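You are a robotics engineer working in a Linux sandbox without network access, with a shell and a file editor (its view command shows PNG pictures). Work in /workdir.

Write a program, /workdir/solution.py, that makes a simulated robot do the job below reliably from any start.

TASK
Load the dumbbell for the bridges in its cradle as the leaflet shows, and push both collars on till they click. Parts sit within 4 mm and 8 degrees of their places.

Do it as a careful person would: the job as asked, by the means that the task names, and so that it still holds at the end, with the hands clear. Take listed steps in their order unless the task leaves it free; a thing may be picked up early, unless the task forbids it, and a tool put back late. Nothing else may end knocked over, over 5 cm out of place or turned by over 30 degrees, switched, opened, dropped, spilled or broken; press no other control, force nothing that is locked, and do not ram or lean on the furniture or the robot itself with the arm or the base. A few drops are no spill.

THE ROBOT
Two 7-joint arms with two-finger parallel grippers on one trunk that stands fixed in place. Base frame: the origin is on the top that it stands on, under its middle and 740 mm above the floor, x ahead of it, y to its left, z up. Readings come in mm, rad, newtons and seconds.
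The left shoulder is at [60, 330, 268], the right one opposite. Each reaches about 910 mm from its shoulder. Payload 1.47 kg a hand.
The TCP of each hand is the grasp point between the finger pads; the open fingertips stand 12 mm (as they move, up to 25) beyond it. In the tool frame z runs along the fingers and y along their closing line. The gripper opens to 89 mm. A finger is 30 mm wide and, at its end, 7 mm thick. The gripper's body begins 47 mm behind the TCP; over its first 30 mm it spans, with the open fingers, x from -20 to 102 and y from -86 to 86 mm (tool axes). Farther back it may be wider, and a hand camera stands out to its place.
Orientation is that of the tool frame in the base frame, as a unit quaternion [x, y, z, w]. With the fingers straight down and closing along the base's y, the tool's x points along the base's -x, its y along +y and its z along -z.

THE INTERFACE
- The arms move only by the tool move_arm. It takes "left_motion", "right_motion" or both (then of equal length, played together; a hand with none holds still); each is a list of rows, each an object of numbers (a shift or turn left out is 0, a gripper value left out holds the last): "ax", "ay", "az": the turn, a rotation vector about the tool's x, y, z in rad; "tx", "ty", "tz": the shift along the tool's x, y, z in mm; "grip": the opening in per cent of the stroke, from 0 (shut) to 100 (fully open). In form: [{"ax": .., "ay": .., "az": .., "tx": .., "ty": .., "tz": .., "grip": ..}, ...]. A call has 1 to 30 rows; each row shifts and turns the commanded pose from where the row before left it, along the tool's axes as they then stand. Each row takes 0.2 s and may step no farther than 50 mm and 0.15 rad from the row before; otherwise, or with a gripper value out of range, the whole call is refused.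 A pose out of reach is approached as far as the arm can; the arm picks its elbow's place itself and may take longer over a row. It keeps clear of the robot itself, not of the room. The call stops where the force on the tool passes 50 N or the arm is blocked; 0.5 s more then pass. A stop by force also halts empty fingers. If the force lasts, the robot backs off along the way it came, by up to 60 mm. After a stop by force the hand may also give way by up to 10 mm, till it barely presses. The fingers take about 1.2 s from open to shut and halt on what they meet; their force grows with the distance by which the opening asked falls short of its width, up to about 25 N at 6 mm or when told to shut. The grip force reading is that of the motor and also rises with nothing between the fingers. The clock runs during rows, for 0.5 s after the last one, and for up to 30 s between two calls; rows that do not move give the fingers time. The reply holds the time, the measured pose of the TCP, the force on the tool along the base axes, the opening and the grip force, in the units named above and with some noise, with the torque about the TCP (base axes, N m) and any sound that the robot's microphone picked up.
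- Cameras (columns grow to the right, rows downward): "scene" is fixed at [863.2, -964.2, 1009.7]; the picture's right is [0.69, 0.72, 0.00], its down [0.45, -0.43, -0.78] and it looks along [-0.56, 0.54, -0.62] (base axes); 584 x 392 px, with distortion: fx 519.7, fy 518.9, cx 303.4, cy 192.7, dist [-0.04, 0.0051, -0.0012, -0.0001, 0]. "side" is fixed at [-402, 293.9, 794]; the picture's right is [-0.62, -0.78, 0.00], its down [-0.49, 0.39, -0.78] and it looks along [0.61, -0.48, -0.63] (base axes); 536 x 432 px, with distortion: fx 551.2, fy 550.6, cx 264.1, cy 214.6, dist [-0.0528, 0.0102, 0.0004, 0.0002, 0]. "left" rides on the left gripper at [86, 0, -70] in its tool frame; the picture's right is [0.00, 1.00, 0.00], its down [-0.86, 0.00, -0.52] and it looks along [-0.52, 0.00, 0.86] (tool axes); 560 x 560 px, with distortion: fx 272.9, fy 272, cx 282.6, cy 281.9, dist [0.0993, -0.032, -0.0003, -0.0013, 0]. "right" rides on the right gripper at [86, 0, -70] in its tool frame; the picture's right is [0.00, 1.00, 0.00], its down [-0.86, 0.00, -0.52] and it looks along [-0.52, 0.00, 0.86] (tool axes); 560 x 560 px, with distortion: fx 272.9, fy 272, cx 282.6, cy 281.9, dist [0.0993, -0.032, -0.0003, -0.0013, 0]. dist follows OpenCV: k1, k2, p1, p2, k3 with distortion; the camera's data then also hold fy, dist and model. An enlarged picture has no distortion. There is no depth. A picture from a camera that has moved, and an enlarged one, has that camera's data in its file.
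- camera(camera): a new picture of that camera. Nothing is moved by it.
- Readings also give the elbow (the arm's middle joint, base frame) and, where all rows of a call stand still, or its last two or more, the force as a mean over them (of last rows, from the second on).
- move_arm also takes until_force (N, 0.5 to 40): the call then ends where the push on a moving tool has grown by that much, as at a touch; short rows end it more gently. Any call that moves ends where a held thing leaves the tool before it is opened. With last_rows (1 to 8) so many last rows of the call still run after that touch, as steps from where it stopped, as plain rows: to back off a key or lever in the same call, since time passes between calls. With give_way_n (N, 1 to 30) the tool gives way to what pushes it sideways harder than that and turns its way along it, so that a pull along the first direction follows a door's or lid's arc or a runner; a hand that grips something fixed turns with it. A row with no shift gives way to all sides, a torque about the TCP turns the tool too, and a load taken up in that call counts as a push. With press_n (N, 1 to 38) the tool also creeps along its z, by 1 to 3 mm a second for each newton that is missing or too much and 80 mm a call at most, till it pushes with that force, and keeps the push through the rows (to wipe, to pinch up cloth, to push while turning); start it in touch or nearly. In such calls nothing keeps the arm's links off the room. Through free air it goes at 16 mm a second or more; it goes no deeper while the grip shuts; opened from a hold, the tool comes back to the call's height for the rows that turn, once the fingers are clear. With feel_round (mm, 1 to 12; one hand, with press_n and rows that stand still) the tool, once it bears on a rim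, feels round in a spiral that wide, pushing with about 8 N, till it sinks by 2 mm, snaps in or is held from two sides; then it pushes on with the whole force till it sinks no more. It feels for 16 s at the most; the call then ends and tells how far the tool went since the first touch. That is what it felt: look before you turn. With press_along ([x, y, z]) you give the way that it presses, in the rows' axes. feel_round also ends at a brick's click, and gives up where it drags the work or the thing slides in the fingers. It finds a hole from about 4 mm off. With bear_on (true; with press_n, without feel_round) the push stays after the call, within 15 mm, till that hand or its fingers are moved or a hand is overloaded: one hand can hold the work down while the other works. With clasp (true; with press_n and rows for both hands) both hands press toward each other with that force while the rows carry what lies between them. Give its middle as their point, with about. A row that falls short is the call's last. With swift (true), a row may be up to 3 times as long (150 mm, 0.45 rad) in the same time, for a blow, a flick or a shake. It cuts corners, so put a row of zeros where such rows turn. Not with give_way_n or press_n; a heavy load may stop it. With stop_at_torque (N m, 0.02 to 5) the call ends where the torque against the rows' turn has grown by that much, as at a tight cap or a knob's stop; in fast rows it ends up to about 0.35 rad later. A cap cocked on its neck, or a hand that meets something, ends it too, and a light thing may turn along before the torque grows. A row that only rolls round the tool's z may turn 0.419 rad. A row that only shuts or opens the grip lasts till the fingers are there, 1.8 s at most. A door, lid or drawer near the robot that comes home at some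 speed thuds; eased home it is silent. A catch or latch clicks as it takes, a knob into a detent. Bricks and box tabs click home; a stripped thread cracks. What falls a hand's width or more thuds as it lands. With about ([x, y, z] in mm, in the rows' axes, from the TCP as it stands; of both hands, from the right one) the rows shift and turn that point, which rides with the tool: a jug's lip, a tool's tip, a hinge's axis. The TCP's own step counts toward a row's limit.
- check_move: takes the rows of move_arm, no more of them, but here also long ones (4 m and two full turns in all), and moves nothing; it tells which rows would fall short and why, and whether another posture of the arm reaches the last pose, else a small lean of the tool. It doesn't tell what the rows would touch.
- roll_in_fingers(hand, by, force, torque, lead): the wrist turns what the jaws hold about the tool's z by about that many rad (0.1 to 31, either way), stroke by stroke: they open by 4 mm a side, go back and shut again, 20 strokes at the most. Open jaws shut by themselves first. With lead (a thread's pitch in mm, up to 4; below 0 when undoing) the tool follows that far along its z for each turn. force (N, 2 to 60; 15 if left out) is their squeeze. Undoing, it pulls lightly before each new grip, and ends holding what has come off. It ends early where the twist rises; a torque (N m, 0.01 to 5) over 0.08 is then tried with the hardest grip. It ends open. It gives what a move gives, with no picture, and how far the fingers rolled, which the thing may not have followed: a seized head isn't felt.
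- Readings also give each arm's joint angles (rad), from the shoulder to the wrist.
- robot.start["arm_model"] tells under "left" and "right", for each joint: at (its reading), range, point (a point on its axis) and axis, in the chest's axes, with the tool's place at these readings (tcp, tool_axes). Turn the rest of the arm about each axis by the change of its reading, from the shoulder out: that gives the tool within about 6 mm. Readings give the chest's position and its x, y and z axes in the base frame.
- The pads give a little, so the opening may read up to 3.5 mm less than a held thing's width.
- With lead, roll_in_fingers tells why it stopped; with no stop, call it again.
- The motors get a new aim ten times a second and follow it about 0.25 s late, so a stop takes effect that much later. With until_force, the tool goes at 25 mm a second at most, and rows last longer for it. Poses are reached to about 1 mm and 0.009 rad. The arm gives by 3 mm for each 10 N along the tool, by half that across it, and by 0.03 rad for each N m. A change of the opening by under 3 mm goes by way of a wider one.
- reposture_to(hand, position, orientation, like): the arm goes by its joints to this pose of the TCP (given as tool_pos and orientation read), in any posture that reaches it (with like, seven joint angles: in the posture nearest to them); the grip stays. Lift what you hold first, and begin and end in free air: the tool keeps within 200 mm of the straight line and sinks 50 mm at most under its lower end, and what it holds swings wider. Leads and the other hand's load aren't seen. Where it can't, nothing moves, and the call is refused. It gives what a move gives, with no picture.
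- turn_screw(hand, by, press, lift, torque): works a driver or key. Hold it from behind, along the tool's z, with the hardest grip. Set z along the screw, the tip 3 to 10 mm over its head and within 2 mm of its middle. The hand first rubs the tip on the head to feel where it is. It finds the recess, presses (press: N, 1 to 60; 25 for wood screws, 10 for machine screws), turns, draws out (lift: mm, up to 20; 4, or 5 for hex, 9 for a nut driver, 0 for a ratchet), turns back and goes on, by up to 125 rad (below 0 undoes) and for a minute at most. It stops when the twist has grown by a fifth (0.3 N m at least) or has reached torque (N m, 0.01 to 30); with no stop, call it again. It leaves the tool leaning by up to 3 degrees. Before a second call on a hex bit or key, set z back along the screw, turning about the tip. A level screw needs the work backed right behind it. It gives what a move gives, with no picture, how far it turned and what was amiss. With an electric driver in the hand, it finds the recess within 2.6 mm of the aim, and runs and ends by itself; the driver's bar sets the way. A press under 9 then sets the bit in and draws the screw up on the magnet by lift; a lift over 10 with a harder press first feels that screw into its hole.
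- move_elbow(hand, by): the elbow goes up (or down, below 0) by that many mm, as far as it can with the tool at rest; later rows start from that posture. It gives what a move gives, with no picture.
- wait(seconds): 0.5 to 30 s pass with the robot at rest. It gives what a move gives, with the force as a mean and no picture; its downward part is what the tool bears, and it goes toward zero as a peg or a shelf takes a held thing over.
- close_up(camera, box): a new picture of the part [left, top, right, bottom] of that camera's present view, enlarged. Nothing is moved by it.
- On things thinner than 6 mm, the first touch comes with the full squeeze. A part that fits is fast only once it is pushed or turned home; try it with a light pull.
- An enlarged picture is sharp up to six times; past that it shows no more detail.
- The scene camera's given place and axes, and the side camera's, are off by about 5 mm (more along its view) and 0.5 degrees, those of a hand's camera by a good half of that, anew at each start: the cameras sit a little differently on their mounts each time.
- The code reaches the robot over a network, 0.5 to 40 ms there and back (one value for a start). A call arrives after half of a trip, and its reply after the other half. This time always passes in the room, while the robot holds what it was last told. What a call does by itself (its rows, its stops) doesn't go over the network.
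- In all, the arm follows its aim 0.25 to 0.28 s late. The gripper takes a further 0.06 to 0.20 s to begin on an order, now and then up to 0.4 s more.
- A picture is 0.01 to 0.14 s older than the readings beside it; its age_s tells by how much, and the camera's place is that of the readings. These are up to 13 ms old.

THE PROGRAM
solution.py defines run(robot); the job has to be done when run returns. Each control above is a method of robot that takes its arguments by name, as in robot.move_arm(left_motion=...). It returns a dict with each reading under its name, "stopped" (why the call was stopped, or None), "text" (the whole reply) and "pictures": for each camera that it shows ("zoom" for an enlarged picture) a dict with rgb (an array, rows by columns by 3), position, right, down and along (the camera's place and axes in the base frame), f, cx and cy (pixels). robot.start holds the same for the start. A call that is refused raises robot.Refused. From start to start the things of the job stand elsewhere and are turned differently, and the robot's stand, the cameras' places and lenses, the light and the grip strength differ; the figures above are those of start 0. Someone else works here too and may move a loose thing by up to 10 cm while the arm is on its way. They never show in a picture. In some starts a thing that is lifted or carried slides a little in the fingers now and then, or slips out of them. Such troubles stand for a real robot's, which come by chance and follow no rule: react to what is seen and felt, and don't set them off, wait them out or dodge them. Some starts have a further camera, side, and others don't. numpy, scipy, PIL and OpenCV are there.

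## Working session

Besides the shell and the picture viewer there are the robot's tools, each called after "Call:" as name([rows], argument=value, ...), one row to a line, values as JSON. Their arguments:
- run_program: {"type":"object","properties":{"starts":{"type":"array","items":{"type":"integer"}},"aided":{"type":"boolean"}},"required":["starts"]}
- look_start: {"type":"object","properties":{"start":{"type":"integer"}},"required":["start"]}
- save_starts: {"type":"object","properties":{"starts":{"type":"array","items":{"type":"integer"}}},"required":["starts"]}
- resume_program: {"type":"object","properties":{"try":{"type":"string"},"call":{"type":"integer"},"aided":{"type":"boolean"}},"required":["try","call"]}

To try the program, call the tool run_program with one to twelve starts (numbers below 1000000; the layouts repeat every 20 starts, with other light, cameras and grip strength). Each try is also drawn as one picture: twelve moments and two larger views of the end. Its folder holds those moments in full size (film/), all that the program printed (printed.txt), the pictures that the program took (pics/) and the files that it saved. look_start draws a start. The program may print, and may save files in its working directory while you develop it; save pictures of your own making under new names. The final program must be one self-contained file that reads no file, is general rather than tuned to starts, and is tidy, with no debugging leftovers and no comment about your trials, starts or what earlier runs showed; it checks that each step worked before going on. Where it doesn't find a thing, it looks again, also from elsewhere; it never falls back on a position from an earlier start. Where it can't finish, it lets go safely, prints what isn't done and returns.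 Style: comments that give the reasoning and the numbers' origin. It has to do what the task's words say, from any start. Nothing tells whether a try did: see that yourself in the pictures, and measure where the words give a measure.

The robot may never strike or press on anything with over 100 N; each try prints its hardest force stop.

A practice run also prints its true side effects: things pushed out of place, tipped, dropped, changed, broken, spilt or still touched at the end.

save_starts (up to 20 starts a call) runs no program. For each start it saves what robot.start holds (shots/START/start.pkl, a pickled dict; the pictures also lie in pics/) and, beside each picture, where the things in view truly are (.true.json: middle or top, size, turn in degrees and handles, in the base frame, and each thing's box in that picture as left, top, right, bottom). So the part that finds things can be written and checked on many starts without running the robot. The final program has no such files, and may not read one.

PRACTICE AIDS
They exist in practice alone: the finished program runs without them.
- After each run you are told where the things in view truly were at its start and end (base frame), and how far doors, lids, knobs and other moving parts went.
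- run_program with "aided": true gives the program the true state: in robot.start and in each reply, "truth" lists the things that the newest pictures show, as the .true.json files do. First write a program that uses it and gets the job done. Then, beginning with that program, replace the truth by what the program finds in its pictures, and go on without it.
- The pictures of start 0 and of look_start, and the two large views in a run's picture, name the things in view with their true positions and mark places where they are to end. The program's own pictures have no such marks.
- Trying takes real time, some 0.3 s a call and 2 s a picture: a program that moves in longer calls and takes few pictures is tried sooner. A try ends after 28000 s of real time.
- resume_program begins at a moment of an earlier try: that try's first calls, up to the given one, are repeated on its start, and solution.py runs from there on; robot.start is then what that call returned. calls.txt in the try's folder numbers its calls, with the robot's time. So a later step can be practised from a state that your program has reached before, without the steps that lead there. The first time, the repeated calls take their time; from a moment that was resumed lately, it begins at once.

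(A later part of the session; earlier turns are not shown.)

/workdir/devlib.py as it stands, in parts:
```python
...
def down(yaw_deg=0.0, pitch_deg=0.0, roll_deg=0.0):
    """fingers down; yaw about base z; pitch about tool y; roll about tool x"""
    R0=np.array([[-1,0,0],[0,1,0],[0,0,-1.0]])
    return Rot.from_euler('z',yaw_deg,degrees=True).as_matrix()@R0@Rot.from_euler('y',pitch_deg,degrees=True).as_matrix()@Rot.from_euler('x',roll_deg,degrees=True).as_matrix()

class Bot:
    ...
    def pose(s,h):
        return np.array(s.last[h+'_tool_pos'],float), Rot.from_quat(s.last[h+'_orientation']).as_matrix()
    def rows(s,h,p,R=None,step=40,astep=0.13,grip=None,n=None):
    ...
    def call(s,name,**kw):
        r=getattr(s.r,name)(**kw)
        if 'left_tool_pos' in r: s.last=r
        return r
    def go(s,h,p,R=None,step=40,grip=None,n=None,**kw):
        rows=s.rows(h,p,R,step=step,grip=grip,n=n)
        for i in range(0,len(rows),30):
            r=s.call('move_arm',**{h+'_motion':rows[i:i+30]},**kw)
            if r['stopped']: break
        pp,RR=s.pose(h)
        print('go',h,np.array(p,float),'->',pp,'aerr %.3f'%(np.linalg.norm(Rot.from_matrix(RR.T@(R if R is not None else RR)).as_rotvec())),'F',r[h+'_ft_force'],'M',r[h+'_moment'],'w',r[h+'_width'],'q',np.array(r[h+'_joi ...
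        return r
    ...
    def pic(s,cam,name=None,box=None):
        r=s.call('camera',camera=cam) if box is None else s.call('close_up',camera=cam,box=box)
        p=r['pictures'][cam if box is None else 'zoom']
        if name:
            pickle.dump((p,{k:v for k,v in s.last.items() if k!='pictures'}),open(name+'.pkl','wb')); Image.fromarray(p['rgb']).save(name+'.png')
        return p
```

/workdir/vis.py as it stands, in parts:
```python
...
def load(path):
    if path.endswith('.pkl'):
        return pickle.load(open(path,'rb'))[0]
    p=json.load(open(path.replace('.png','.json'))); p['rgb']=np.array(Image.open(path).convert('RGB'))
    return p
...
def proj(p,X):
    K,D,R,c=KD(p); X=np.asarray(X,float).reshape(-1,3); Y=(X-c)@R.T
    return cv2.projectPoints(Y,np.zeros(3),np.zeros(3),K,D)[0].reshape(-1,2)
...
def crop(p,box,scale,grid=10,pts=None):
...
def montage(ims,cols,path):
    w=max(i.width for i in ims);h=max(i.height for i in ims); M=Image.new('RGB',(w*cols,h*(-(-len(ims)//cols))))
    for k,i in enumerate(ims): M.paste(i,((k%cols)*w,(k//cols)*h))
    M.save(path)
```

View /workdir/tmp/a.png

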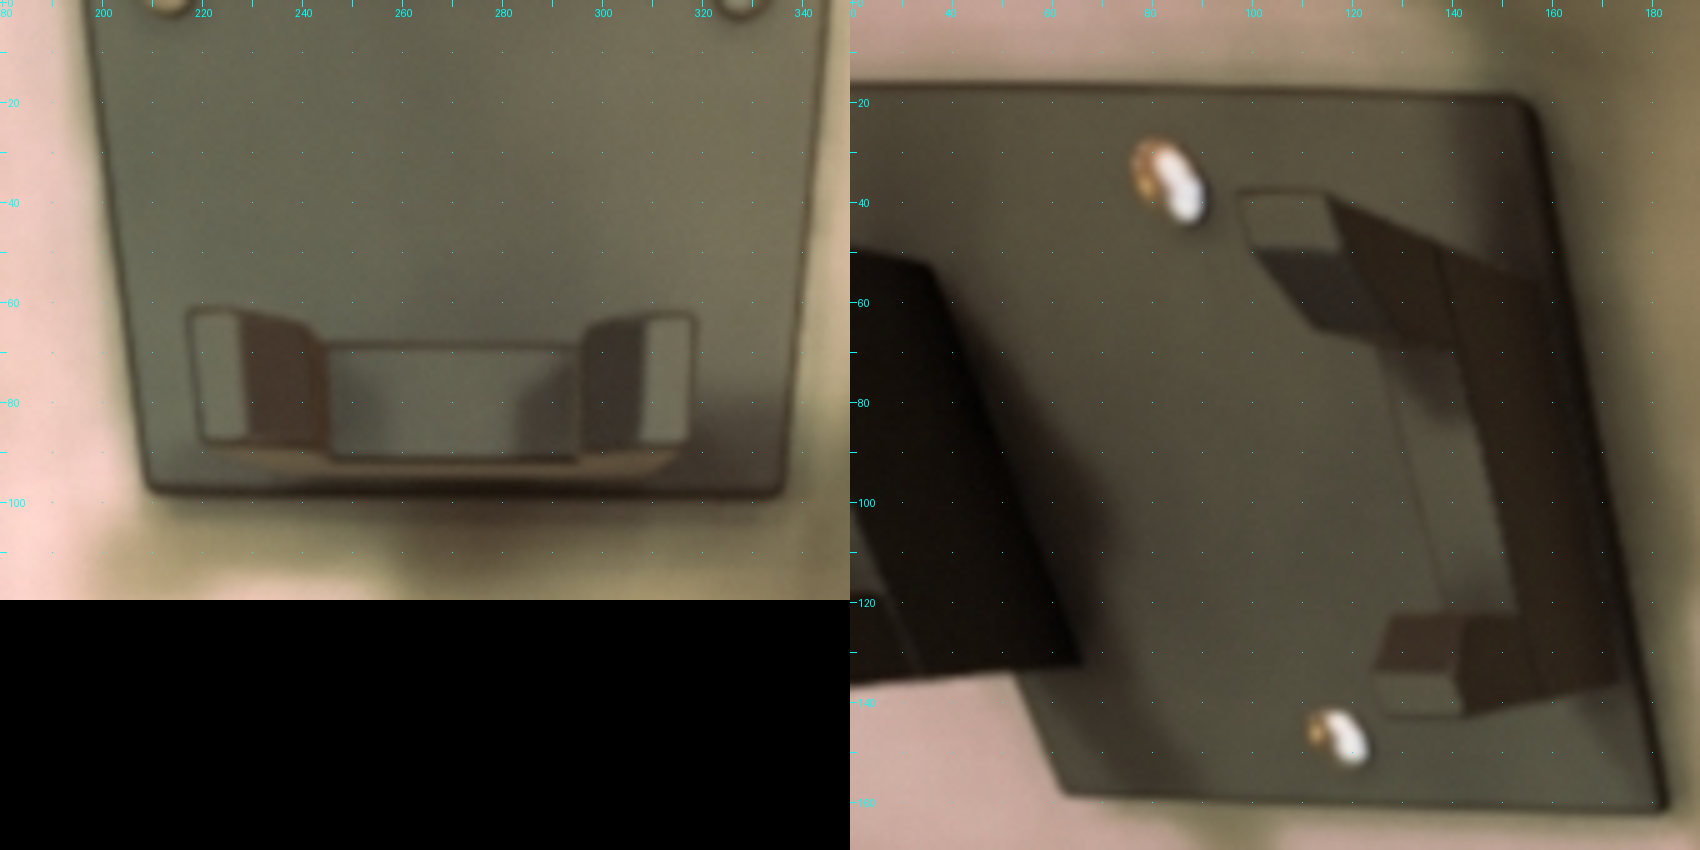

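```bash
cd /workdir; cat >> devlib.py <<'EOF'
    def yawto(s,h,p,y0,y1,pitch=0):
        n=max(1,math.ceil(abs(y1-y0)/90)); p0=s.pose(h)[0]
        for i in range(1,n+1): r=s.go(h,p0+(np.array(p)-p0)*i/n,down(y0+(y1-y0)*i/n,pitch if i==n else 0))
        return r
    def still(s,t=0.6): return s.call('wait',seconds=t)
    def zoomat(s,cam,p,X,half,name):
        R=np.array([p['right'],p['down'],p['along']]);Y=R@(np.array(X)-p['position']);u=p['cx']+p['f']*Y[0]/Y[2];v=p['cy']+p['f']*Y[1]/Y[2]
        u=int(np.clip(u,half,560-half));v=int(np.clip(v,half,560-half))
        return s.pic(cam,name,[u-half,v-half,u+half,v+half])
    def check(s,h,p,R=None):
        r=s.r.check_move(**{h+'_motion':s.rows(h,p,R,n=4)}); print('  check',p,r['text'][:300].replace('\n',' | '))
EOF
cat devlib.py > solution.py; cat >> solution.py <<'EOF'

def run(robot):
    b=Bot(robot)
    C=[130,-50,40]
    def shot(h,n,X=C,half=90):
        b.still(); p=b.pic(h,n); b.zoomat(h,p,X,half,n+'z')
    b.go('left',[200,-50,230],down(0,-15)); shot('left','a0')
    b.yawto('left',[170,20,220],0,90); shot('left','a1')
    b.yawto('left',[150,-50,180],90,180); shot('left','a2')
    b.go('left',[150,50,160],down(180)); shot('left','a3')
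    b.yawto('left',[150,40,160],180,270); shot('left','a4')
    b.go('left',[150,70,110],down(270,-35)); shot('left','a5',[130,-10,50],50)
    b.go('left',[150,70,200],down(270))
    b.go('left',[243,274,160],down(270)); shot('left','a6',[245,220,50])
    b.check('left',[243,274,40])
    b.yawto('left',[248,136,170],270,180); shot('left','a7',[248,136,53])
    b.check('left',[248,136,85])
    b.go('left',[240,-74,130],down(180)); shot('left','a8',[240,-20,20],70)
    b.go('left',[248,228,170],down(180)); shot('left','a9',[248,228,53])
    b.go('left',[300,250,250],down(180))
    b.yawto('right',[350,-400,300],0,180)
    b.go('right',[247,-328,170],down(180)); shot('right','b0',[248,-328,53])
    b.check('right',[247,-328,65])
    b.go('right',[247,-236,170],down(180)); shot('right','b1',[248,-236,53])
    b.check('right',[247,-236,85])
    b.go('right',[130,-200,170],down(180)); shot('right','b2')
    b.check('right',[130,-200,85])
    b.check('right',[130,-250,85])
    b.check('right',[130,-300,85])
    b.go('right',[150,-50,180],down(180)); shot('right','b3')
    b.yawto('right',[150,-140,160],180,90); shot('right','b4')
    b.go('right',[243,-300,160],down(90))
    b.go('right',[243,-374,160],down(90)); shot('right','b5',[245,-320,50])
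    b.check('right',[243,-374,40])
    b.pic('scene','s1')
EOF
```

```text
(no output)
```

Call:
run_program(starts=[1])

```text
start 1: the program ran to its end; ended at 71 s after 78 calls; force stops 0; side effects: none; picture: runs/004_start1/film.png
truly, at the start (base frame, mm): dumbbell bar middle [240.0, -74.0, 20.0], turned 178.0 degrees; large weight plate middle [248.0, 136.0, 53.0], turned 180.0 degrees; large weight plate middle [248.0, 182.0, 53.0], turned 180.0 degrees; small weight plate middle [247.0, 228.0, 43.0], turned 180.0 degrees; large weight plate middle [247.0, -236.0, 53.0], turned 180.0 degrees; large weight plate middle [247.0, -282.0, 53.0], turned 180.0 degrees; small weight plate middle [243.0, -328.0, 43.0], turned 0.0 degrees; lock collar middle [243.0, 274.0, 37.0], turned 180.0 degrees; lock collar middle [243.0, -374.0, 37.0], turned 0.0 degrees; leaflet middle [415.0, -61.0, 133.0], turned -91.0 degrees
truly, at the end (base frame, mm): dumbbell bar middle [240.0, -74.0, 20.0], turned 178.0 degrees; large weight plate middle [248.0, 136.0, 53.0], turned 180.0 degrees; large weight plate middle [248.0, 182.0, 53.0], turned 180.0 degrees; small weight plate middle [247.0, 228.0, 43.0], turned 180.0 degrees; large weight plate middle [247.0, -236.0, 53.0], turned 180.0 degrees; large weight plate middle [247.0, -282.0, 53.0], turned 180.0 degrees; small weight plate middle [243.0, -328.0, 43.0], turned 0.0 degrees; lock collar middle [243.0, 274.0, 37.0], turned 180.0 degrees; lock collar middle [243.0, -374.0, 37.0], turned 0.0 degrees; leaflet middle [415.0, -61.0, 133.0], turned -91.0 degrees
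aerr 0.000 F [0.3, -0.4, -0.5] M [0.01, 0.03, 0.05] w 88.9 q [ 0.94  0.04  0.21  2.3  -0.01  0.8   1.16] None []
go left [248. 228. 170.] -> [247.8 225.1 171.5] aerr 0.000 F [-0.1, 0.1, -0.3] M [0.03, -0.04, -0.03] w 88.9 q [ 0.69 -0.96 -0.18  2.92 -0.16  1.18  0.65] None []
go left [300. 250. 250.] -> [299.6 250.1 249.1] aerr 0.000 F [0.3, 0.6, -1.4] M [0.0, 0.01, 0.0] w 88.9 q [ 0.67 -0.84 -0.27  2.63 -0.2   1.33  0.54] None []
go right [ 370.  -454.3  292.2] -> [ 370.9 -454.6  292.7] aerr 0.003 F [-0.3, -0.1, 0.6] M [0.03, -0.04, 0.0] w 88.9 q [-0.76 -0.52  0.3   2.32  0.15  1.33  1.04] None []
go right [ 350. -400.  300.] -> [ 350.  -399.   299.6] aerr 0.004 F [-1.0, -0.7, 0.6] M [0.01, -0.05, 0.0] w 88.9 q [-0.35 -0.62  0.09  2.39  0.05  1.38 -0.29] None []
go right [ 247. -328.  170.] -> [ 246.2 -326.   170.4] aerr 0.008 F [-0.4, -0.2, 0.0] M [0.0, -0.04, 0.01] w 88.9 q [-0.19 -1.14  0.2   2.99  0.2   1.29 -0.16] None []
  check [247, -328, 65] every row is in reach
go right [ 247. -236.  170.] -> [ 245.  -237.3  168.6] aerr 0.007 F [0.0, -0.7, 0.4] M [0.01, -0.05, 0.0] w 88.9 q [-0.02 -1.08  0.46  2.92  0.41  1.27  0.08] None []
  check [247, -236, 85] every row is in reach
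go right [ 130. -200.  170.] -> [ 131.2 -200.4  169.4] aerr 0.005 F [0.1, 0.4, -0.5] M [0.01, 0.01, 0.01] w 88.9 q [ 0.36 -1.57  0.56  3.01  0.56  1.68  0.43] None []
  check [130, -200, 85] every row is in reach
  check [130, -250, 85] right hand would fall short: row 3, 4 (row 3: the arm would meet the robot's body; short by 19.0 mm and 0.0 rad; no clear posture reaches the last pose from here)
  check [130, -300, 85] right hand would fall short: row 1, 2, 3, 4 (row 1: the arm would meet the robot's body; short by 11.0 mm and 0.0 rad; no clear posture reaches the last pose from here)
go right [150. -50. 180.] -> [149.5 -48.5 180.9] aerr 0.009 F [-0.4, 1.1, -0.5] M [0.0, 0.0, 0.0] w 88.9 q [ 0.1  -1.06  0.97  2.62  0.81  1.4   0.54] None []
go right [ 150. -140.  160.] -> [ 152.5 -139.9  160.4] aerr 0.006 F [-0.6, 0.0, 0.3] M [0.0, -0.02, 0.01] w 88.9 q [ 0.01 -1.54  0.89  2.86  0.91  1.71  1.79] None []
go right [ 243. -300.  160.] -> [ 240.9 -301.7  160.1] aerr 0.009 F [-1.2, -0.2, -0.3] M [0.0, 0.03, 0.02] w 88.9 q [-0.39 -1.24  0.51  2.99  0.49  1.38  1.26] None []
go right [ 243. -374.  160.] -> [ 244.  -374.9  157.9] aerr 0.005 F [0.6, -0.4, 0.3] M [0.0, -0.02, 0.01] w 88.9 q [-0.57 -1.13  0.33  3.    0.32  1.26  1.04] None []
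  check [243, -374, 40] every row is in reach
```

```bash
cd /workdir; head -22 runs/004_start1/printed.txt | cut -c1-200; python3 -c "
from vis import *
L=lambda n:Image.open(f'runs/004_start1/{n}.png')
montage([L(n) for n in ['a1z','a2z','a4z','a5z','a6z','a8z']],3,'tmp/a.png')
montage([L(n).resize((420,420)) for n in ['a2','a3','a4','a6','a7','a8','b2','b4']],4,'tmp/b.png')
"; cat runs/004_start1/pics/*zoom.json | head -c 600
```

```text
go left [200. -50. 230.] -> [200.9 -50.6 232.4] aerr 0.004 F [-1.0, -0.2, 0.5] M [0.02, -0.01, -0.02] w 88.9 q [ 1.17 -0.27  0.16  2.33 -0.25  1.02 -1.69] None []
go left [170.  20. 220.] -> [168.3  20.2 218.1] aerr 0.004 F [0.0, 0.1, -0.2] M [-0.02, -0.03, -0.03] w 88.9 q [ 1.01 -0.49  0.2   2.52  0.11  1.1  -0.43] None []
go left [150. -50. 180.] -> [150.7 -47.4 180.1] aerr 0.009 F [0.5, -0.2, 0.0] M [0.0, -0.02, 0.01] w 88.9 q [ 0.73 -0.25  0.58  2.4   0.17  0.96  1.2 ] None []
go left [150.  50. 160.] -> [150.1  49.2 160.4] aerr 0.009 F [0.5, 0.4, -0.5] M [0.0, 0.03, 0.01] w 88.9 q [ 0.8  -0.59  0.46  2.73  0.3   0.97  1.02] None []
go left [150.  40. 160.] -> [149.4  38.8 159.4] aerr 0.005 F [0.2, -0.5, -0.3] M [-0.04, 0.0, -0.01] w 88.9 q [ 0.48 -0.66  0.77  2.68  0.52  1.04  2.42] None []
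go left [150.  70. 110.] -> [150.   60.8 125.9] aerr 0.181 F [0.3, -0.3, -0.3] M [-0.02, -0.01, -0.01] w 88.9 q [ 0.84 -0.88  0.51  3.1   0.97  0.64  2.1 ] None []
go left [150.  70. 200.] -> [149.5  69.9 199.9] aerr 0.006 F [-0.5, -0.9, -0.5] M [0.01, 0.03, 0.03] w 88.9 q [ 0.55 -0.82  0.6   2.69  0.46  1.22  2.39] None []
go left [243. 274. 160.] -> [240.9 275.1 161.6] aerr 0.003 F [-0.1, 0.5, 0.4] M [-0.01, 0.0, -0.01] w 88.9 q [ 0.25 -1.09  0.05  3.    0.04  1.23  1.83] None []
  check [243, 274, 40] every row is in reach
go left [248. 136. 170.] -> [248.8 135.6 169.8] aerr 0.008 F [0.7, -0.3, 0.3] M [-0.03, -0.01, 0.0] w 88.9 q [ 0.84 -0.65 -0.04  2.78 -0.02  1.01  0.81] None []
  check [248, 136, 85] every row is in reach
go left [240. -74. 130.] -> [241.  -72.4 128.6] aerr 0.000 F [0.3, -0.4, -0.5] M [0.01, 0.03, 0.05] w 88.9 q [ 0.94  0.04  0.21  2.3  -0.01  0.8   1.16] None []
go left [248. 228. 170.] -> [247.8 225.1 171.5] aerr 0.000 F [-0.1, 0.1, -0.3] M [0.03, -0.04, -0.03] w 88.9 q [ 0.69 -0.96 -0.18  2.92 -0.16  1.18  0.65] None []
go left [300. 250. 250.] -> [299.6 250.1 249.1] aerr 0.000 F [0.3, 0.6, -1.4] M [0.0, 0.01, 0.0] w 88.9 q [ 0.67 -0.84 -0.27  2.63 -0.2   1.33  0.54] None []
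go right [ 370.  -454.3  292.2] -> [ 370.9 -454.6  292.7] aerr 0.003 F [-0.3, -0.1, 0.6] M [0.03, -0.04, 0.0] w 88.9 q [-0.76 -0.52  0.3   2.32  0.15  1.33  1.04] None []
go right [ 350. -400.  300.] -> [ 350.  -399.   299.6] aerr 0.004 F [-1.0, -0.7, 0.6] M [0.01, -0.05, 0.0] w 88.9 q [-0.35 -0.62  0.09  2.39  0.05  1.38 -0.29] None []
go right [ 247. -328.  170.] -> [ 246.2 -326.   170.4] aerr 0.008 F [-0.4, -0.2, 0.0] M [0.0, -0.04, 0.01] w 88.9 q [-0.19 -1.14  0.2   2.99  0.2   1.29 -0.16] None []
  check [247, -328, 65] every row is in reach
go right [ 247. -236.  170.] -> [ 245.  -237.3  168.6] aerr 0.007 F [0.0, -0.7, 0.4] M [0.01, -0.05, 0.0] w 88.9 q [-0.02 -1.08  0.46  2.92  0.41  1.27  0.08] None []
  check [247, -236, 85] every row is in reach
go right [ 130. -200.  170.] -> [ 131.2 -200.4  169.4] aerr 0.005 F [0.1, 0.4, -0.5] M [0.01, 0.01, 0.01] w 88.9 q [ 0.36 -1.57  0.56  3.01  0.56  1.68  0.43] None []
  check [130, -200, 85] every row is in reach
{"position": [100.1, -50.5, 278.1], "right": [-0.0014, 1.0, 0.0011], "down": [0.693, 0.0002, 0.721], "along": [0.721, 0.0018, -0.693], "f": 867.8, "cx": 281.2, "cy": 848.5, "age_s": 0.023}{"position": [168.2, -65.6, 288.7], "right": [-1.0, 0.0008, -0.0011], "down": [0.0001, 0.8571, 0.5151], "along": [0.0013, 0.5151, -0.8571], "f": 865.1, "cx": 134.0, "cy": 710.7, "age_s": 0.034}{"position": [237.6, -47.9, 250.0], "right": [-0.0044, -1.0, -0.0057], "down": [-0.8529, 0.0008, 0.522], "along": [-0.522, 0.0071, -0.8529], "f": 856.3, "cx": 269.2, "cy": 343.6, "age_s": 0.039}{"position": [236.4, 49.8
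```

View /workdir/tmp/a.png

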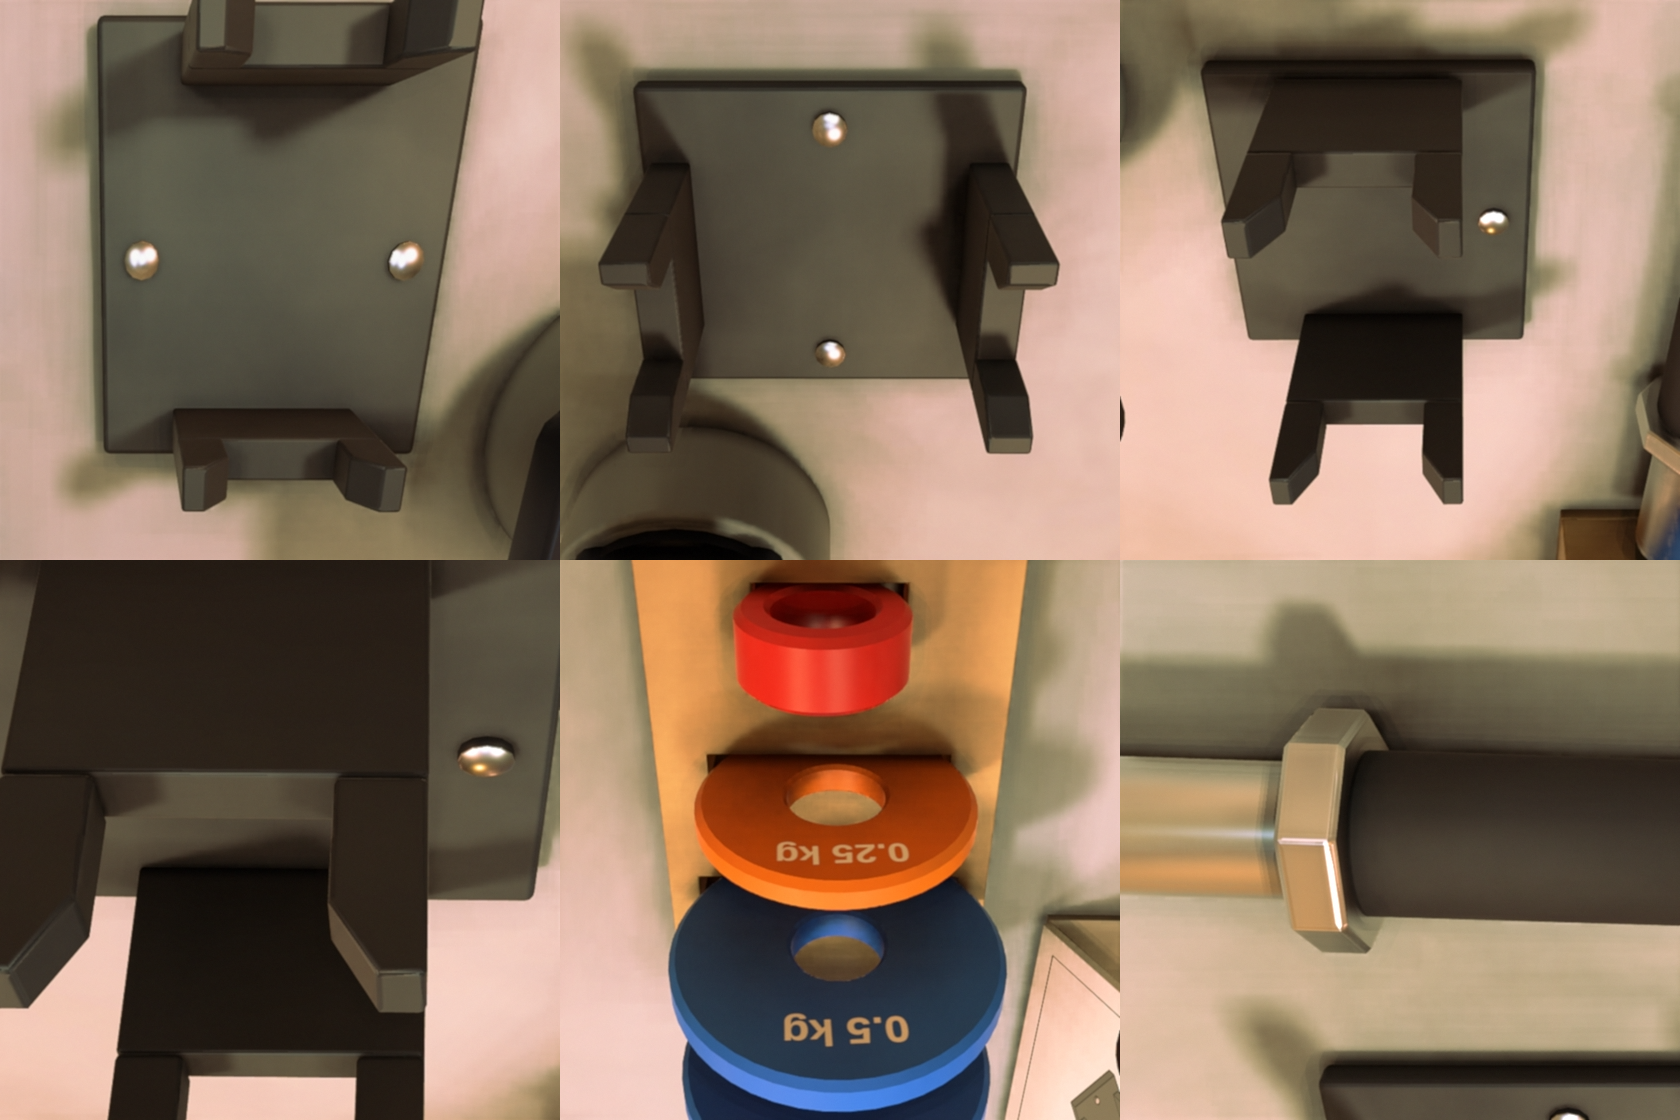

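View /workdir/tmp/b.png

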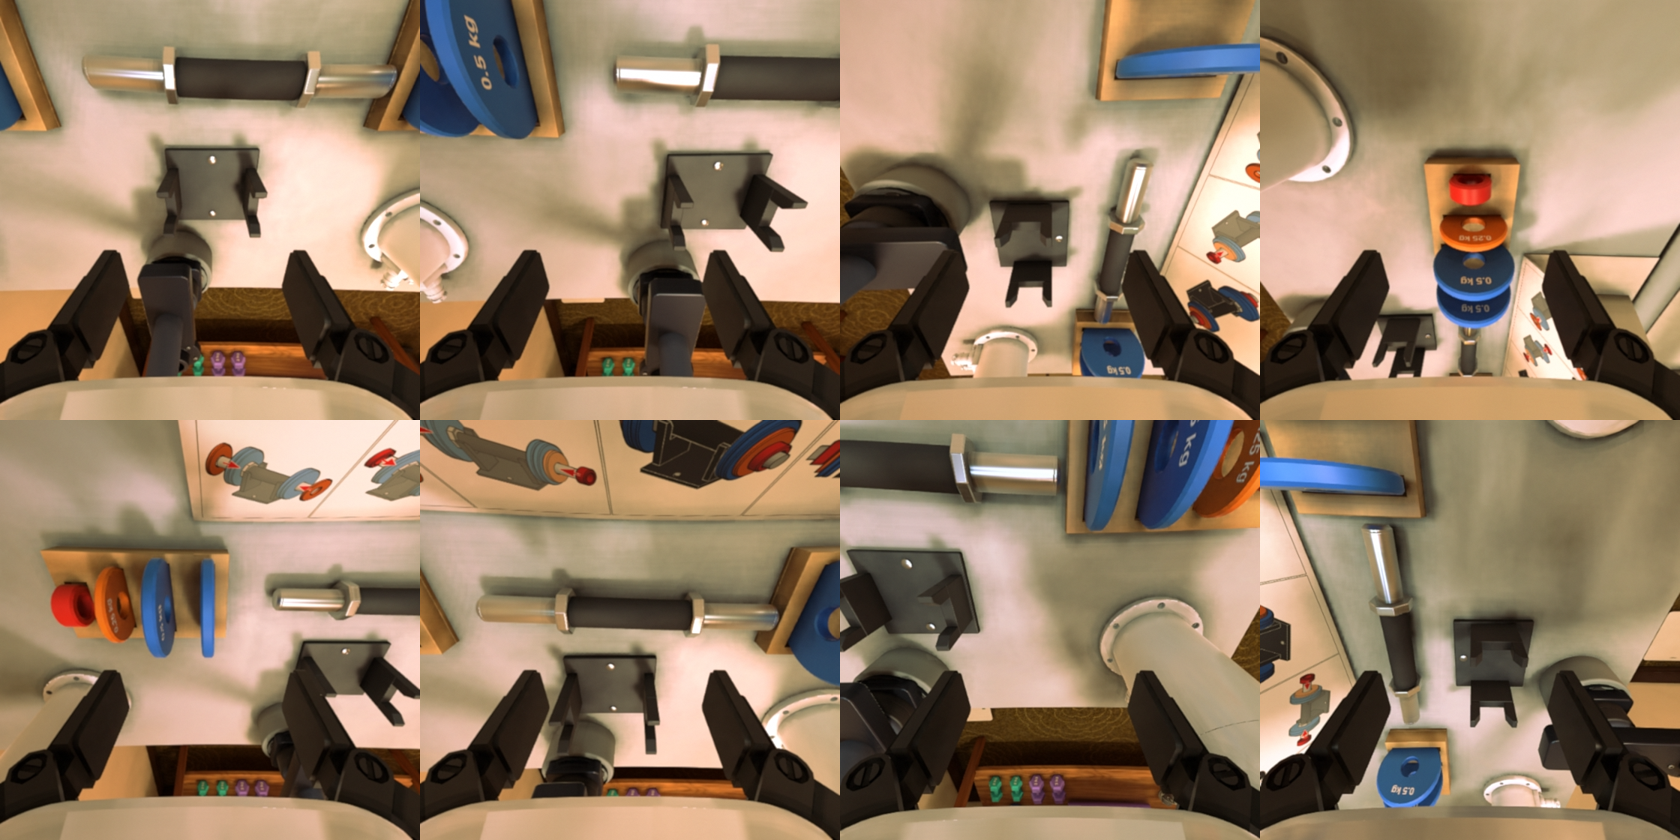

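```bash
cd /workdir; cat > fitdev.py <<'EOF'
from vis import *
from scipy.spatial.transform import Rotation as Rot
from scipy.optimize import least_squares
from scipy import ndimage as ndi
def corr(p,e):
    """camera with mount error e (shift mm, turn mrad) in the camera's own axes"""
    q=dict(p); R=np.array([p['right'],p['down'],p['along']],float)
    u,_,vt=np.linalg.svd(R);R=u@vt
    q['position']=np.array(p['position'])+R.T@e[:3]
    R2=Rot.from_rotvec(e[3:]/1000).as_matrix().T@R
    q['right'],q['down'],q['along']=R2
    return q
def box(x0,x1,y0,y1,z0,z1): return np.array([[x,y,z] for x in(x0,x1) for y in(y0,y1) for z in(z0,z1)],float)
def prism(xz,y0,y1): return np.array([[x,y,z] for x,z in xz for y in(y0,y1)],float)
def samples(p,parts,step=6,use=None,margin=3):
    P=[proj(p,v) for v in parts]; H=[cv2.convexHull(q.astype(np.float32),returnPoints=False)[:,0] for q in P]
    out=[]
    h,w=p['rgb'].shape[:2]
    for k,(q,hi) in enumerate(zip(P,H)):
        if use is not None and k not in use: continue
        c=q[hi].mean(0); acc=0
        for i,j in zip(hi,np.roll(hi,-1)):
            L=np.linalg.norm(q[j]-q[i])
            if L<1e-3: continue
            n=np.array([q[j][1]-q[i][1],q[i][0]-q[j][0]])/L
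            if n@(q[i]-c)<0:n=-n
            s=step/2-acc
            while s<L:
                if s>=0:
                    t=s/L; x=q[i]+(q[j]-q[i])*t
                    if 8<x[0]<w-8 and 8<x[1]<h-8 and all(cv2.pointPolygonTest(P[m][H[m]].astype(np.float32),tuple(map(float,x+n*margin)),False)<0 for m in range(len(P)) if m!=k):
                        out.append((k,i,j,t,*x,*n))
                s+=step
            acc=(acc+L)%step
    return np.array(out)
def edges(img,S,r,pol=None):
    s=np.arange(-r,r+.01,.5); xy=S[:,None,4:6]+S[:,None,6:8]*s[None,:,None]
    pr=np.stack([ndi.map_coordinates(img[...,c],[xy[...,1],xy[...,0]],order=1,mode='nearest') for c in range(img.shape[2])],-1)
    g=ndi.gaussian_filter1d(pr,1.5,axis=1,order=1,mode='nearest')*2
    g=np.linalg.norm(g,axis=2) if pol is None else pol*g[...,0]
    i=np.clip(g.argmax(1),1,len(s)-2);a=np.arange(len(S));y0,y1,y2=g[a,i-1],g[a,i],g[a,i+1]
    d=s[i]+.5*np.clip(.5*(y0-y2)/(y0-2*y1+y2-1e-9),-1,1)
    return S[:,4:6]+S[:,6:8]*d[:,None],y1
def resid(p,parts,S,E):
    off=np.cumsum([0]+[len(v) for v in parts]);V=np.vstack(parts);k=S[:,0].astype(int)
    A=V[off[k]+S[:,1].astype(int)];B=V[off[k]+S[:,2].astype(int)]
    q=proj(p,A+(B-A)*S[:,3:4]); return ((q-E)*S[:,6:8]).sum(1)
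def cradle(t):
    cx,cy,yaw,bx,by,bz,yi,yo,ux,fz,nx,cz,tx,tz=t
    parts=[box(-bx,bx,-by,by,0,bz)]
    for s in(-1,1):
        parts.append(box(-ux,ux,s*yi,s*yo,bz,fz))
        for a in(-1,1): parts.append(prism([(a*nx,fz),(a*ux,fz),(a*ux,tz),(a*tx,tz),(a*nx,cz)],s*yi,s*yo))
    R=Rot.from_euler('z',yaw,degrees=True).as_matrix()
    return [v@R.T+[cx,cy,0] for v in parts]
if __name__=='__main__':
    D='runs/004_start1/'
    pics=[(load(D+n+'z.pkl'),h) for n,h in [('a0',0),('a1',0),('a2',0),('a3',0),('a4',0),('a5',0),('b2',1),('b3',1),('b4',1)]]
    x=np.r_[130,-50,0,50,56,6,41,53,28,44,15.5,66,22,76,np.zeros(12)]
    x0=x.copy(); sig=np.r_[50,50,5,np.full(11,5.),[3,3,3,5,5,5]*2]
    for r in [25,18,12,8,5,3,3]:
        obs=[]
        for p,h in pics:
            q=corr(p,x[14+6*h:20+6*h]);S=samples(q,cradle(x[:14]));g=p['rgb'].astype(float).mean(2,keepdims=True)
            E,w=edges(g,S,r,1);ok=w>6;obs.append((p,h,S[ok],E[ok]))
        f=lambda x:np.r_[np.concatenate([resid(corr(p,x[14+6*h:20+6*h]),cradle(x[:14]),S,E) for p,h,S,E in obs]),(x-x0)/sig*.5]
        s=least_squares(f,x,loss='soft_l1' if r>6 else 'cauchy',f_scale=max(.5,r/10));x=s.x
        print(r,x,np.median(abs(s.fun)))
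    ims=[]
    for p,h,S,E in obs:
        q=corr(p,x[14+6*h:20+6*h]);ims.append(crop(p,(0,0,560,560),1,0,samples(q,cradle(x[:14]))[:,4:6])); print(np.median(abs(resid(q,cradle(x[:14]),S,E))),len(S))
    montage([ims[i] for i in(0,2,3,4,5,8)],3,'tmp/a.png'); np.save('tmp/x4.npy',x)
EOF
time python3 fitdev.py
```

```text
25 [125.04 -49.11  -0.64  49.89  55.5    6.73  41.36  52.62  27.91  46.2   15.86  63.58  21.06  72.02   2.73  -2.39  -1.73  -6.    -1.21   9.33   0.92  -0.81
   1.04  -0.88  -1.98   2.68] 1.1758720135734215
18 [124.89 -49.64  -0.16  49.7   55.48   7.18  41.48  52.66  27.78  46.43  15.84  64.61  21.91  74.27   2.74  -1.57  -1.8   -3.68   3.14   1.42   1.95  -0.19
   0.94   1.86  -3.74   1.54] 0.5588561010446386
12 [124.89 -49.64  -0.14  49.69  55.47   7.18  41.48  52.66  27.79  46.39  15.84  64.62  22.19  74.55   2.76  -1.64  -1.76  -3.84   3.     1.42   1.99  -0.2
   1.01   1.82  -4.     1.5 ] 0.5527572830810372
8 [124.88 -49.62  -0.13  49.68  55.44   7.28  41.48  52.67  27.81  46.45  15.84  64.69  22.2   74.58   2.83  -1.62  -1.84  -3.9    2.63   1.49   2.02  -0.22
   0.98   1.59  -4.18   1.39] 0.5339171603395466
5 [124.93 -49.66  -0.15  49.68  55.22   7.54  41.54  52.69  27.77  46.43  15.86  64.62  22.28  74.57   2.75  -1.8   -1.81  -4.54   3.07   1.29   1.65   0.39
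   1.     3.32  -3.31   2.73] 0.35504637800132066
3 [124.92 -49.66  -0.15  49.68  55.21   7.54  41.53  52.69  27.76  46.42  15.86  64.61  22.28  74.56   2.72  -1.77  -1.81  -4.44   3.2    1.34   1.62   0.37
   0.99   3.26  -3.19   2.69] 0.3427881174791266
3 [124.92 -49.66  -0.15  49.68  55.21   7.55  41.54  52.69  27.76  46.43  15.86  64.61  22.28  74.57   2.71  -1.77  -1.81  -4.44   3.23   1.33   1.61   0.36
   0.98   3.24  -3.16   2.69] 0.3403300388932599
0.17758301166633794 175
0.186906485439048 249
0.42116704934523264 281
0.23215703635592713 259
0.6622103170044371 281
0.3502847084014483 194
0.18047890540426792 300
1.8389515331675708 281
0.2557440444934356 262
real	0m8.019s
user	0m12.009s
sys	0m0.184s
```

View /workdir/tmp/a.png

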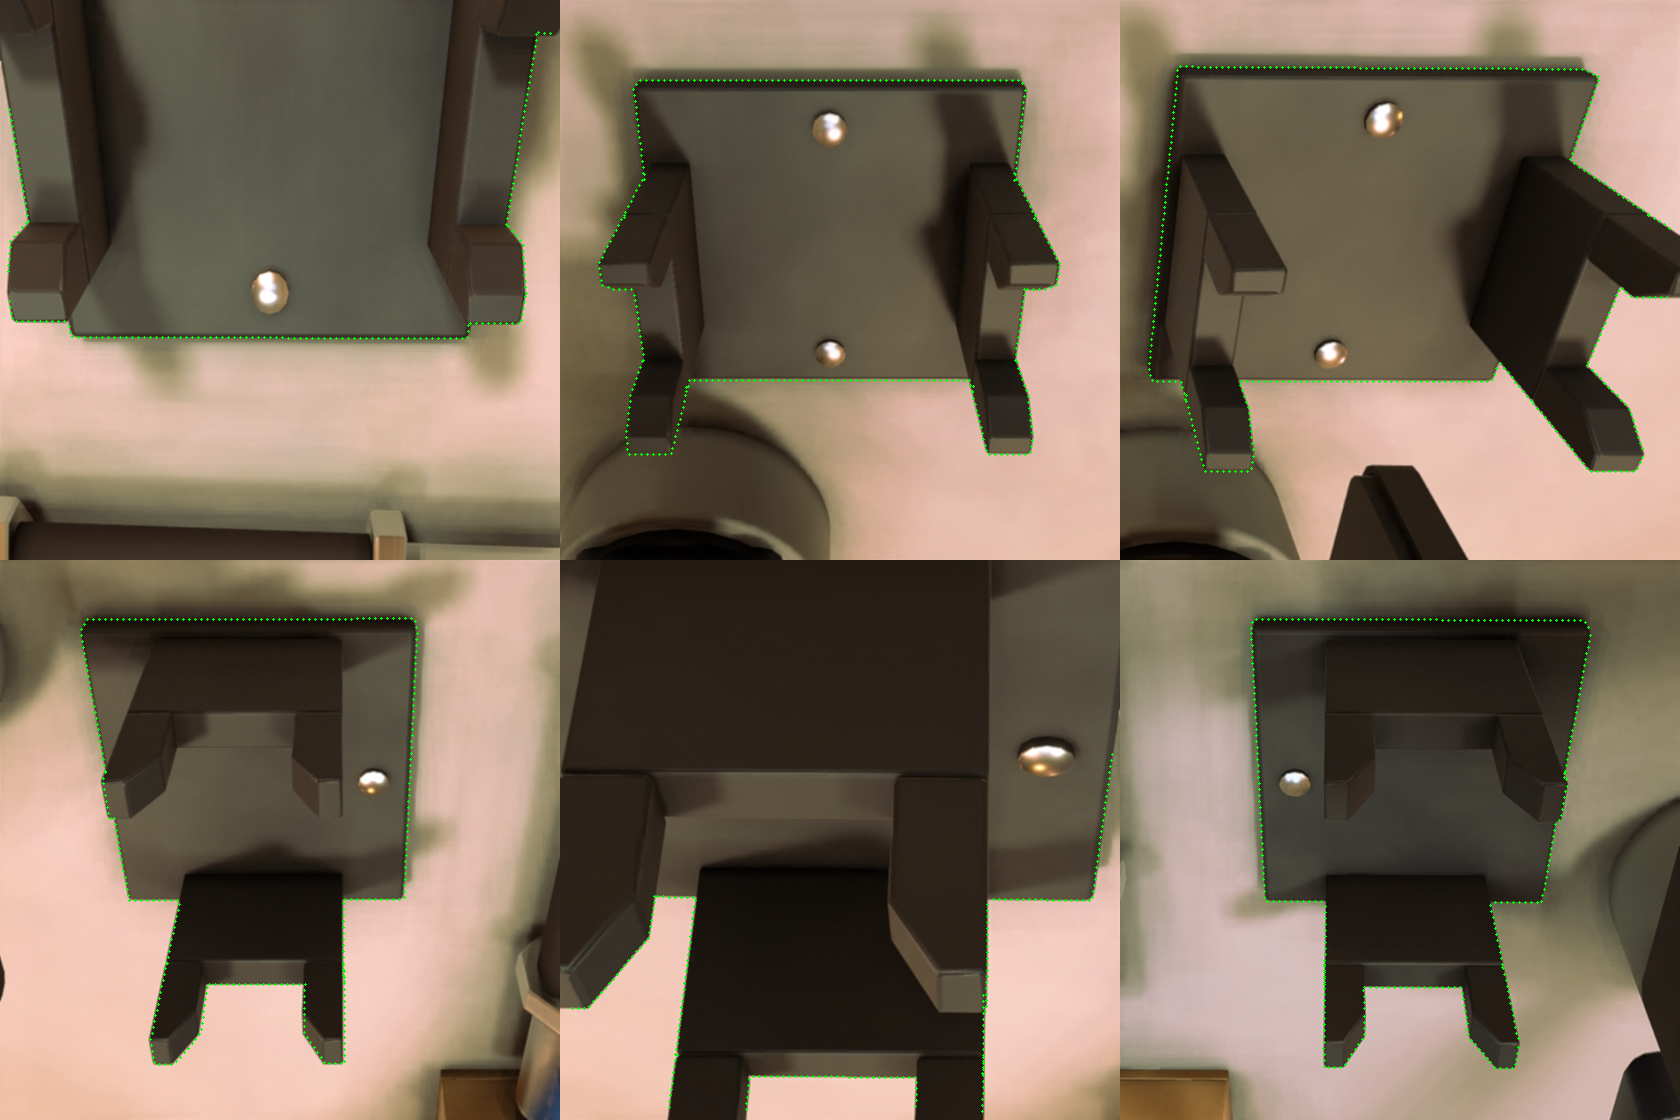

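```bash
cd /workdir; cat > t1.py <<'EOF'
from fitdev import *
x=np.load('tmp/x4.npy');D='runs/004_start1/'
def cyl(c,r,y0,y1,n=72,ph=0):
    a=np.arange(n)*2*np.pi/n+ph; return prism(np.c_[r*np.cos(a),r*np.sin(a)],y0,y1)+c
def bar(t):
    cx,cy,cz,yaw,rh,rx,y1,y2,rs,y3=t
    parts=[cyl(0,rh,-y1,y1)]
    for s in(-1,1): parts+= [cyl(0,rx,s*y1,s*y2,6),cyl(0,rs,s*y2,s*y3)]
    R=Rot.from_euler('z',yaw,degrees=True).as_matrix()
    return [v@R.T+[cx,cy,cz] for v in parts]
t=[240,-74,20,-2,15,23.4,55,64,12.5,130]
ims=[]
for n,h in [('a8z',0),('a2',0),('a3',0),('b2',1)]:
    p=corr(load(D+n+'.pkl'),x[14+6*h:20+6*h]); S=samples(p,bar(t),4)
    if n=='a8z': ims.append(crop(p,(0,0,560,400),1,0,S[:,4:6]))
    if n=='a3': ims.append(crop(p,(240,30,440,170),4,10,S[:,4:6]))
    if n=='b2': ims.append(crop(p,(120,0,320,140),4,10,S[:,4:6]))
p=corr(load(D+'a6z.pkl'),x[14:20])
pts=np.vstack([proj(p,cyl([247,0,43],r,232.5,232.5,36)) for r in(38,13.5)]+[proj(p,cyl([248,0,53],r,187.5,187.5,36)) for r in(48,13.5)]+[proj(p,cyl([243,0,37],r,284,284,36)) for r in(22,13.5)])
ims.append(crop(p,(80,0,480,400),2,0,pts))
montage(ims,2,'tmp/a.png')
EOF
python3 t1.py
cat devlib.py > solution.py; cat >> solution.py <<'EOF'

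def run(robot):
    b=Bot(robot)
    def show(tag,h='left'):
        p,R=b.pose(h); print(tag,b.last['time'],p,Rot.from_matrix(down(180).T@R).as_rotvec()*1000,b.last[h+'_ft_force'],b.last[h+'_moment'])
    b.yawto('left',[200,-50,230],0,180)
    show('arr')
    for i in range(4): b.still(.5); show('wait')
    for i in range(3): b.call('move_arm',left_motion=[{}]); show('zero')
    for i in range(6): b.call('move_arm',left_motion=[{'tx':0.3}]); show('tx.3')
    for i in range(6): b.call('move_arm',left_motion=[{'tx':-0.3}]); show('tx-.3')
    for i in range(2):
        b.call('move_arm',left_motion=[{'ty':-40}]*2); show('ty-80'); b.still(.5); show('wait')
        b.call('move_arm',left_motion=[{'ty':40}]*2); show('ty+80'); b.still(.5); show('wait')
    for i in range(2):
        b.call('move_arm',left_motion=[{'tz':-10}]*4); show('tz-40'); b.still(.5); show('wait')
        b.call('move_arm',left_motion=[{'tz':10}]*4); show('tz+40'); b.still(.5); show('wait')
    b.go('left',[300,200,250],down(180))
    b.yawto('right',[350,-400,300],0,180)
    b.go('right',[200,-150,170],down(180)); b.still(); b.pic('right','p0')
    b.go('right',[200,-240,150],down(180)); b.still(); b.pic('right','p1')
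    b.go('right',[230,-280,170],down(180))
    b.pic('scene','s1'); b.pic('side','s2')
    for y in(-240,-260,-285,-300):
        for pitch in (0,-20,-30,-45,-60):
            R=down(180,pitch); print(y,pitch,R[:,2],end=''); b.check('right',np.array([125,y,61])-30*R[:,2],R)
EOF
```

```text
(no output)
```

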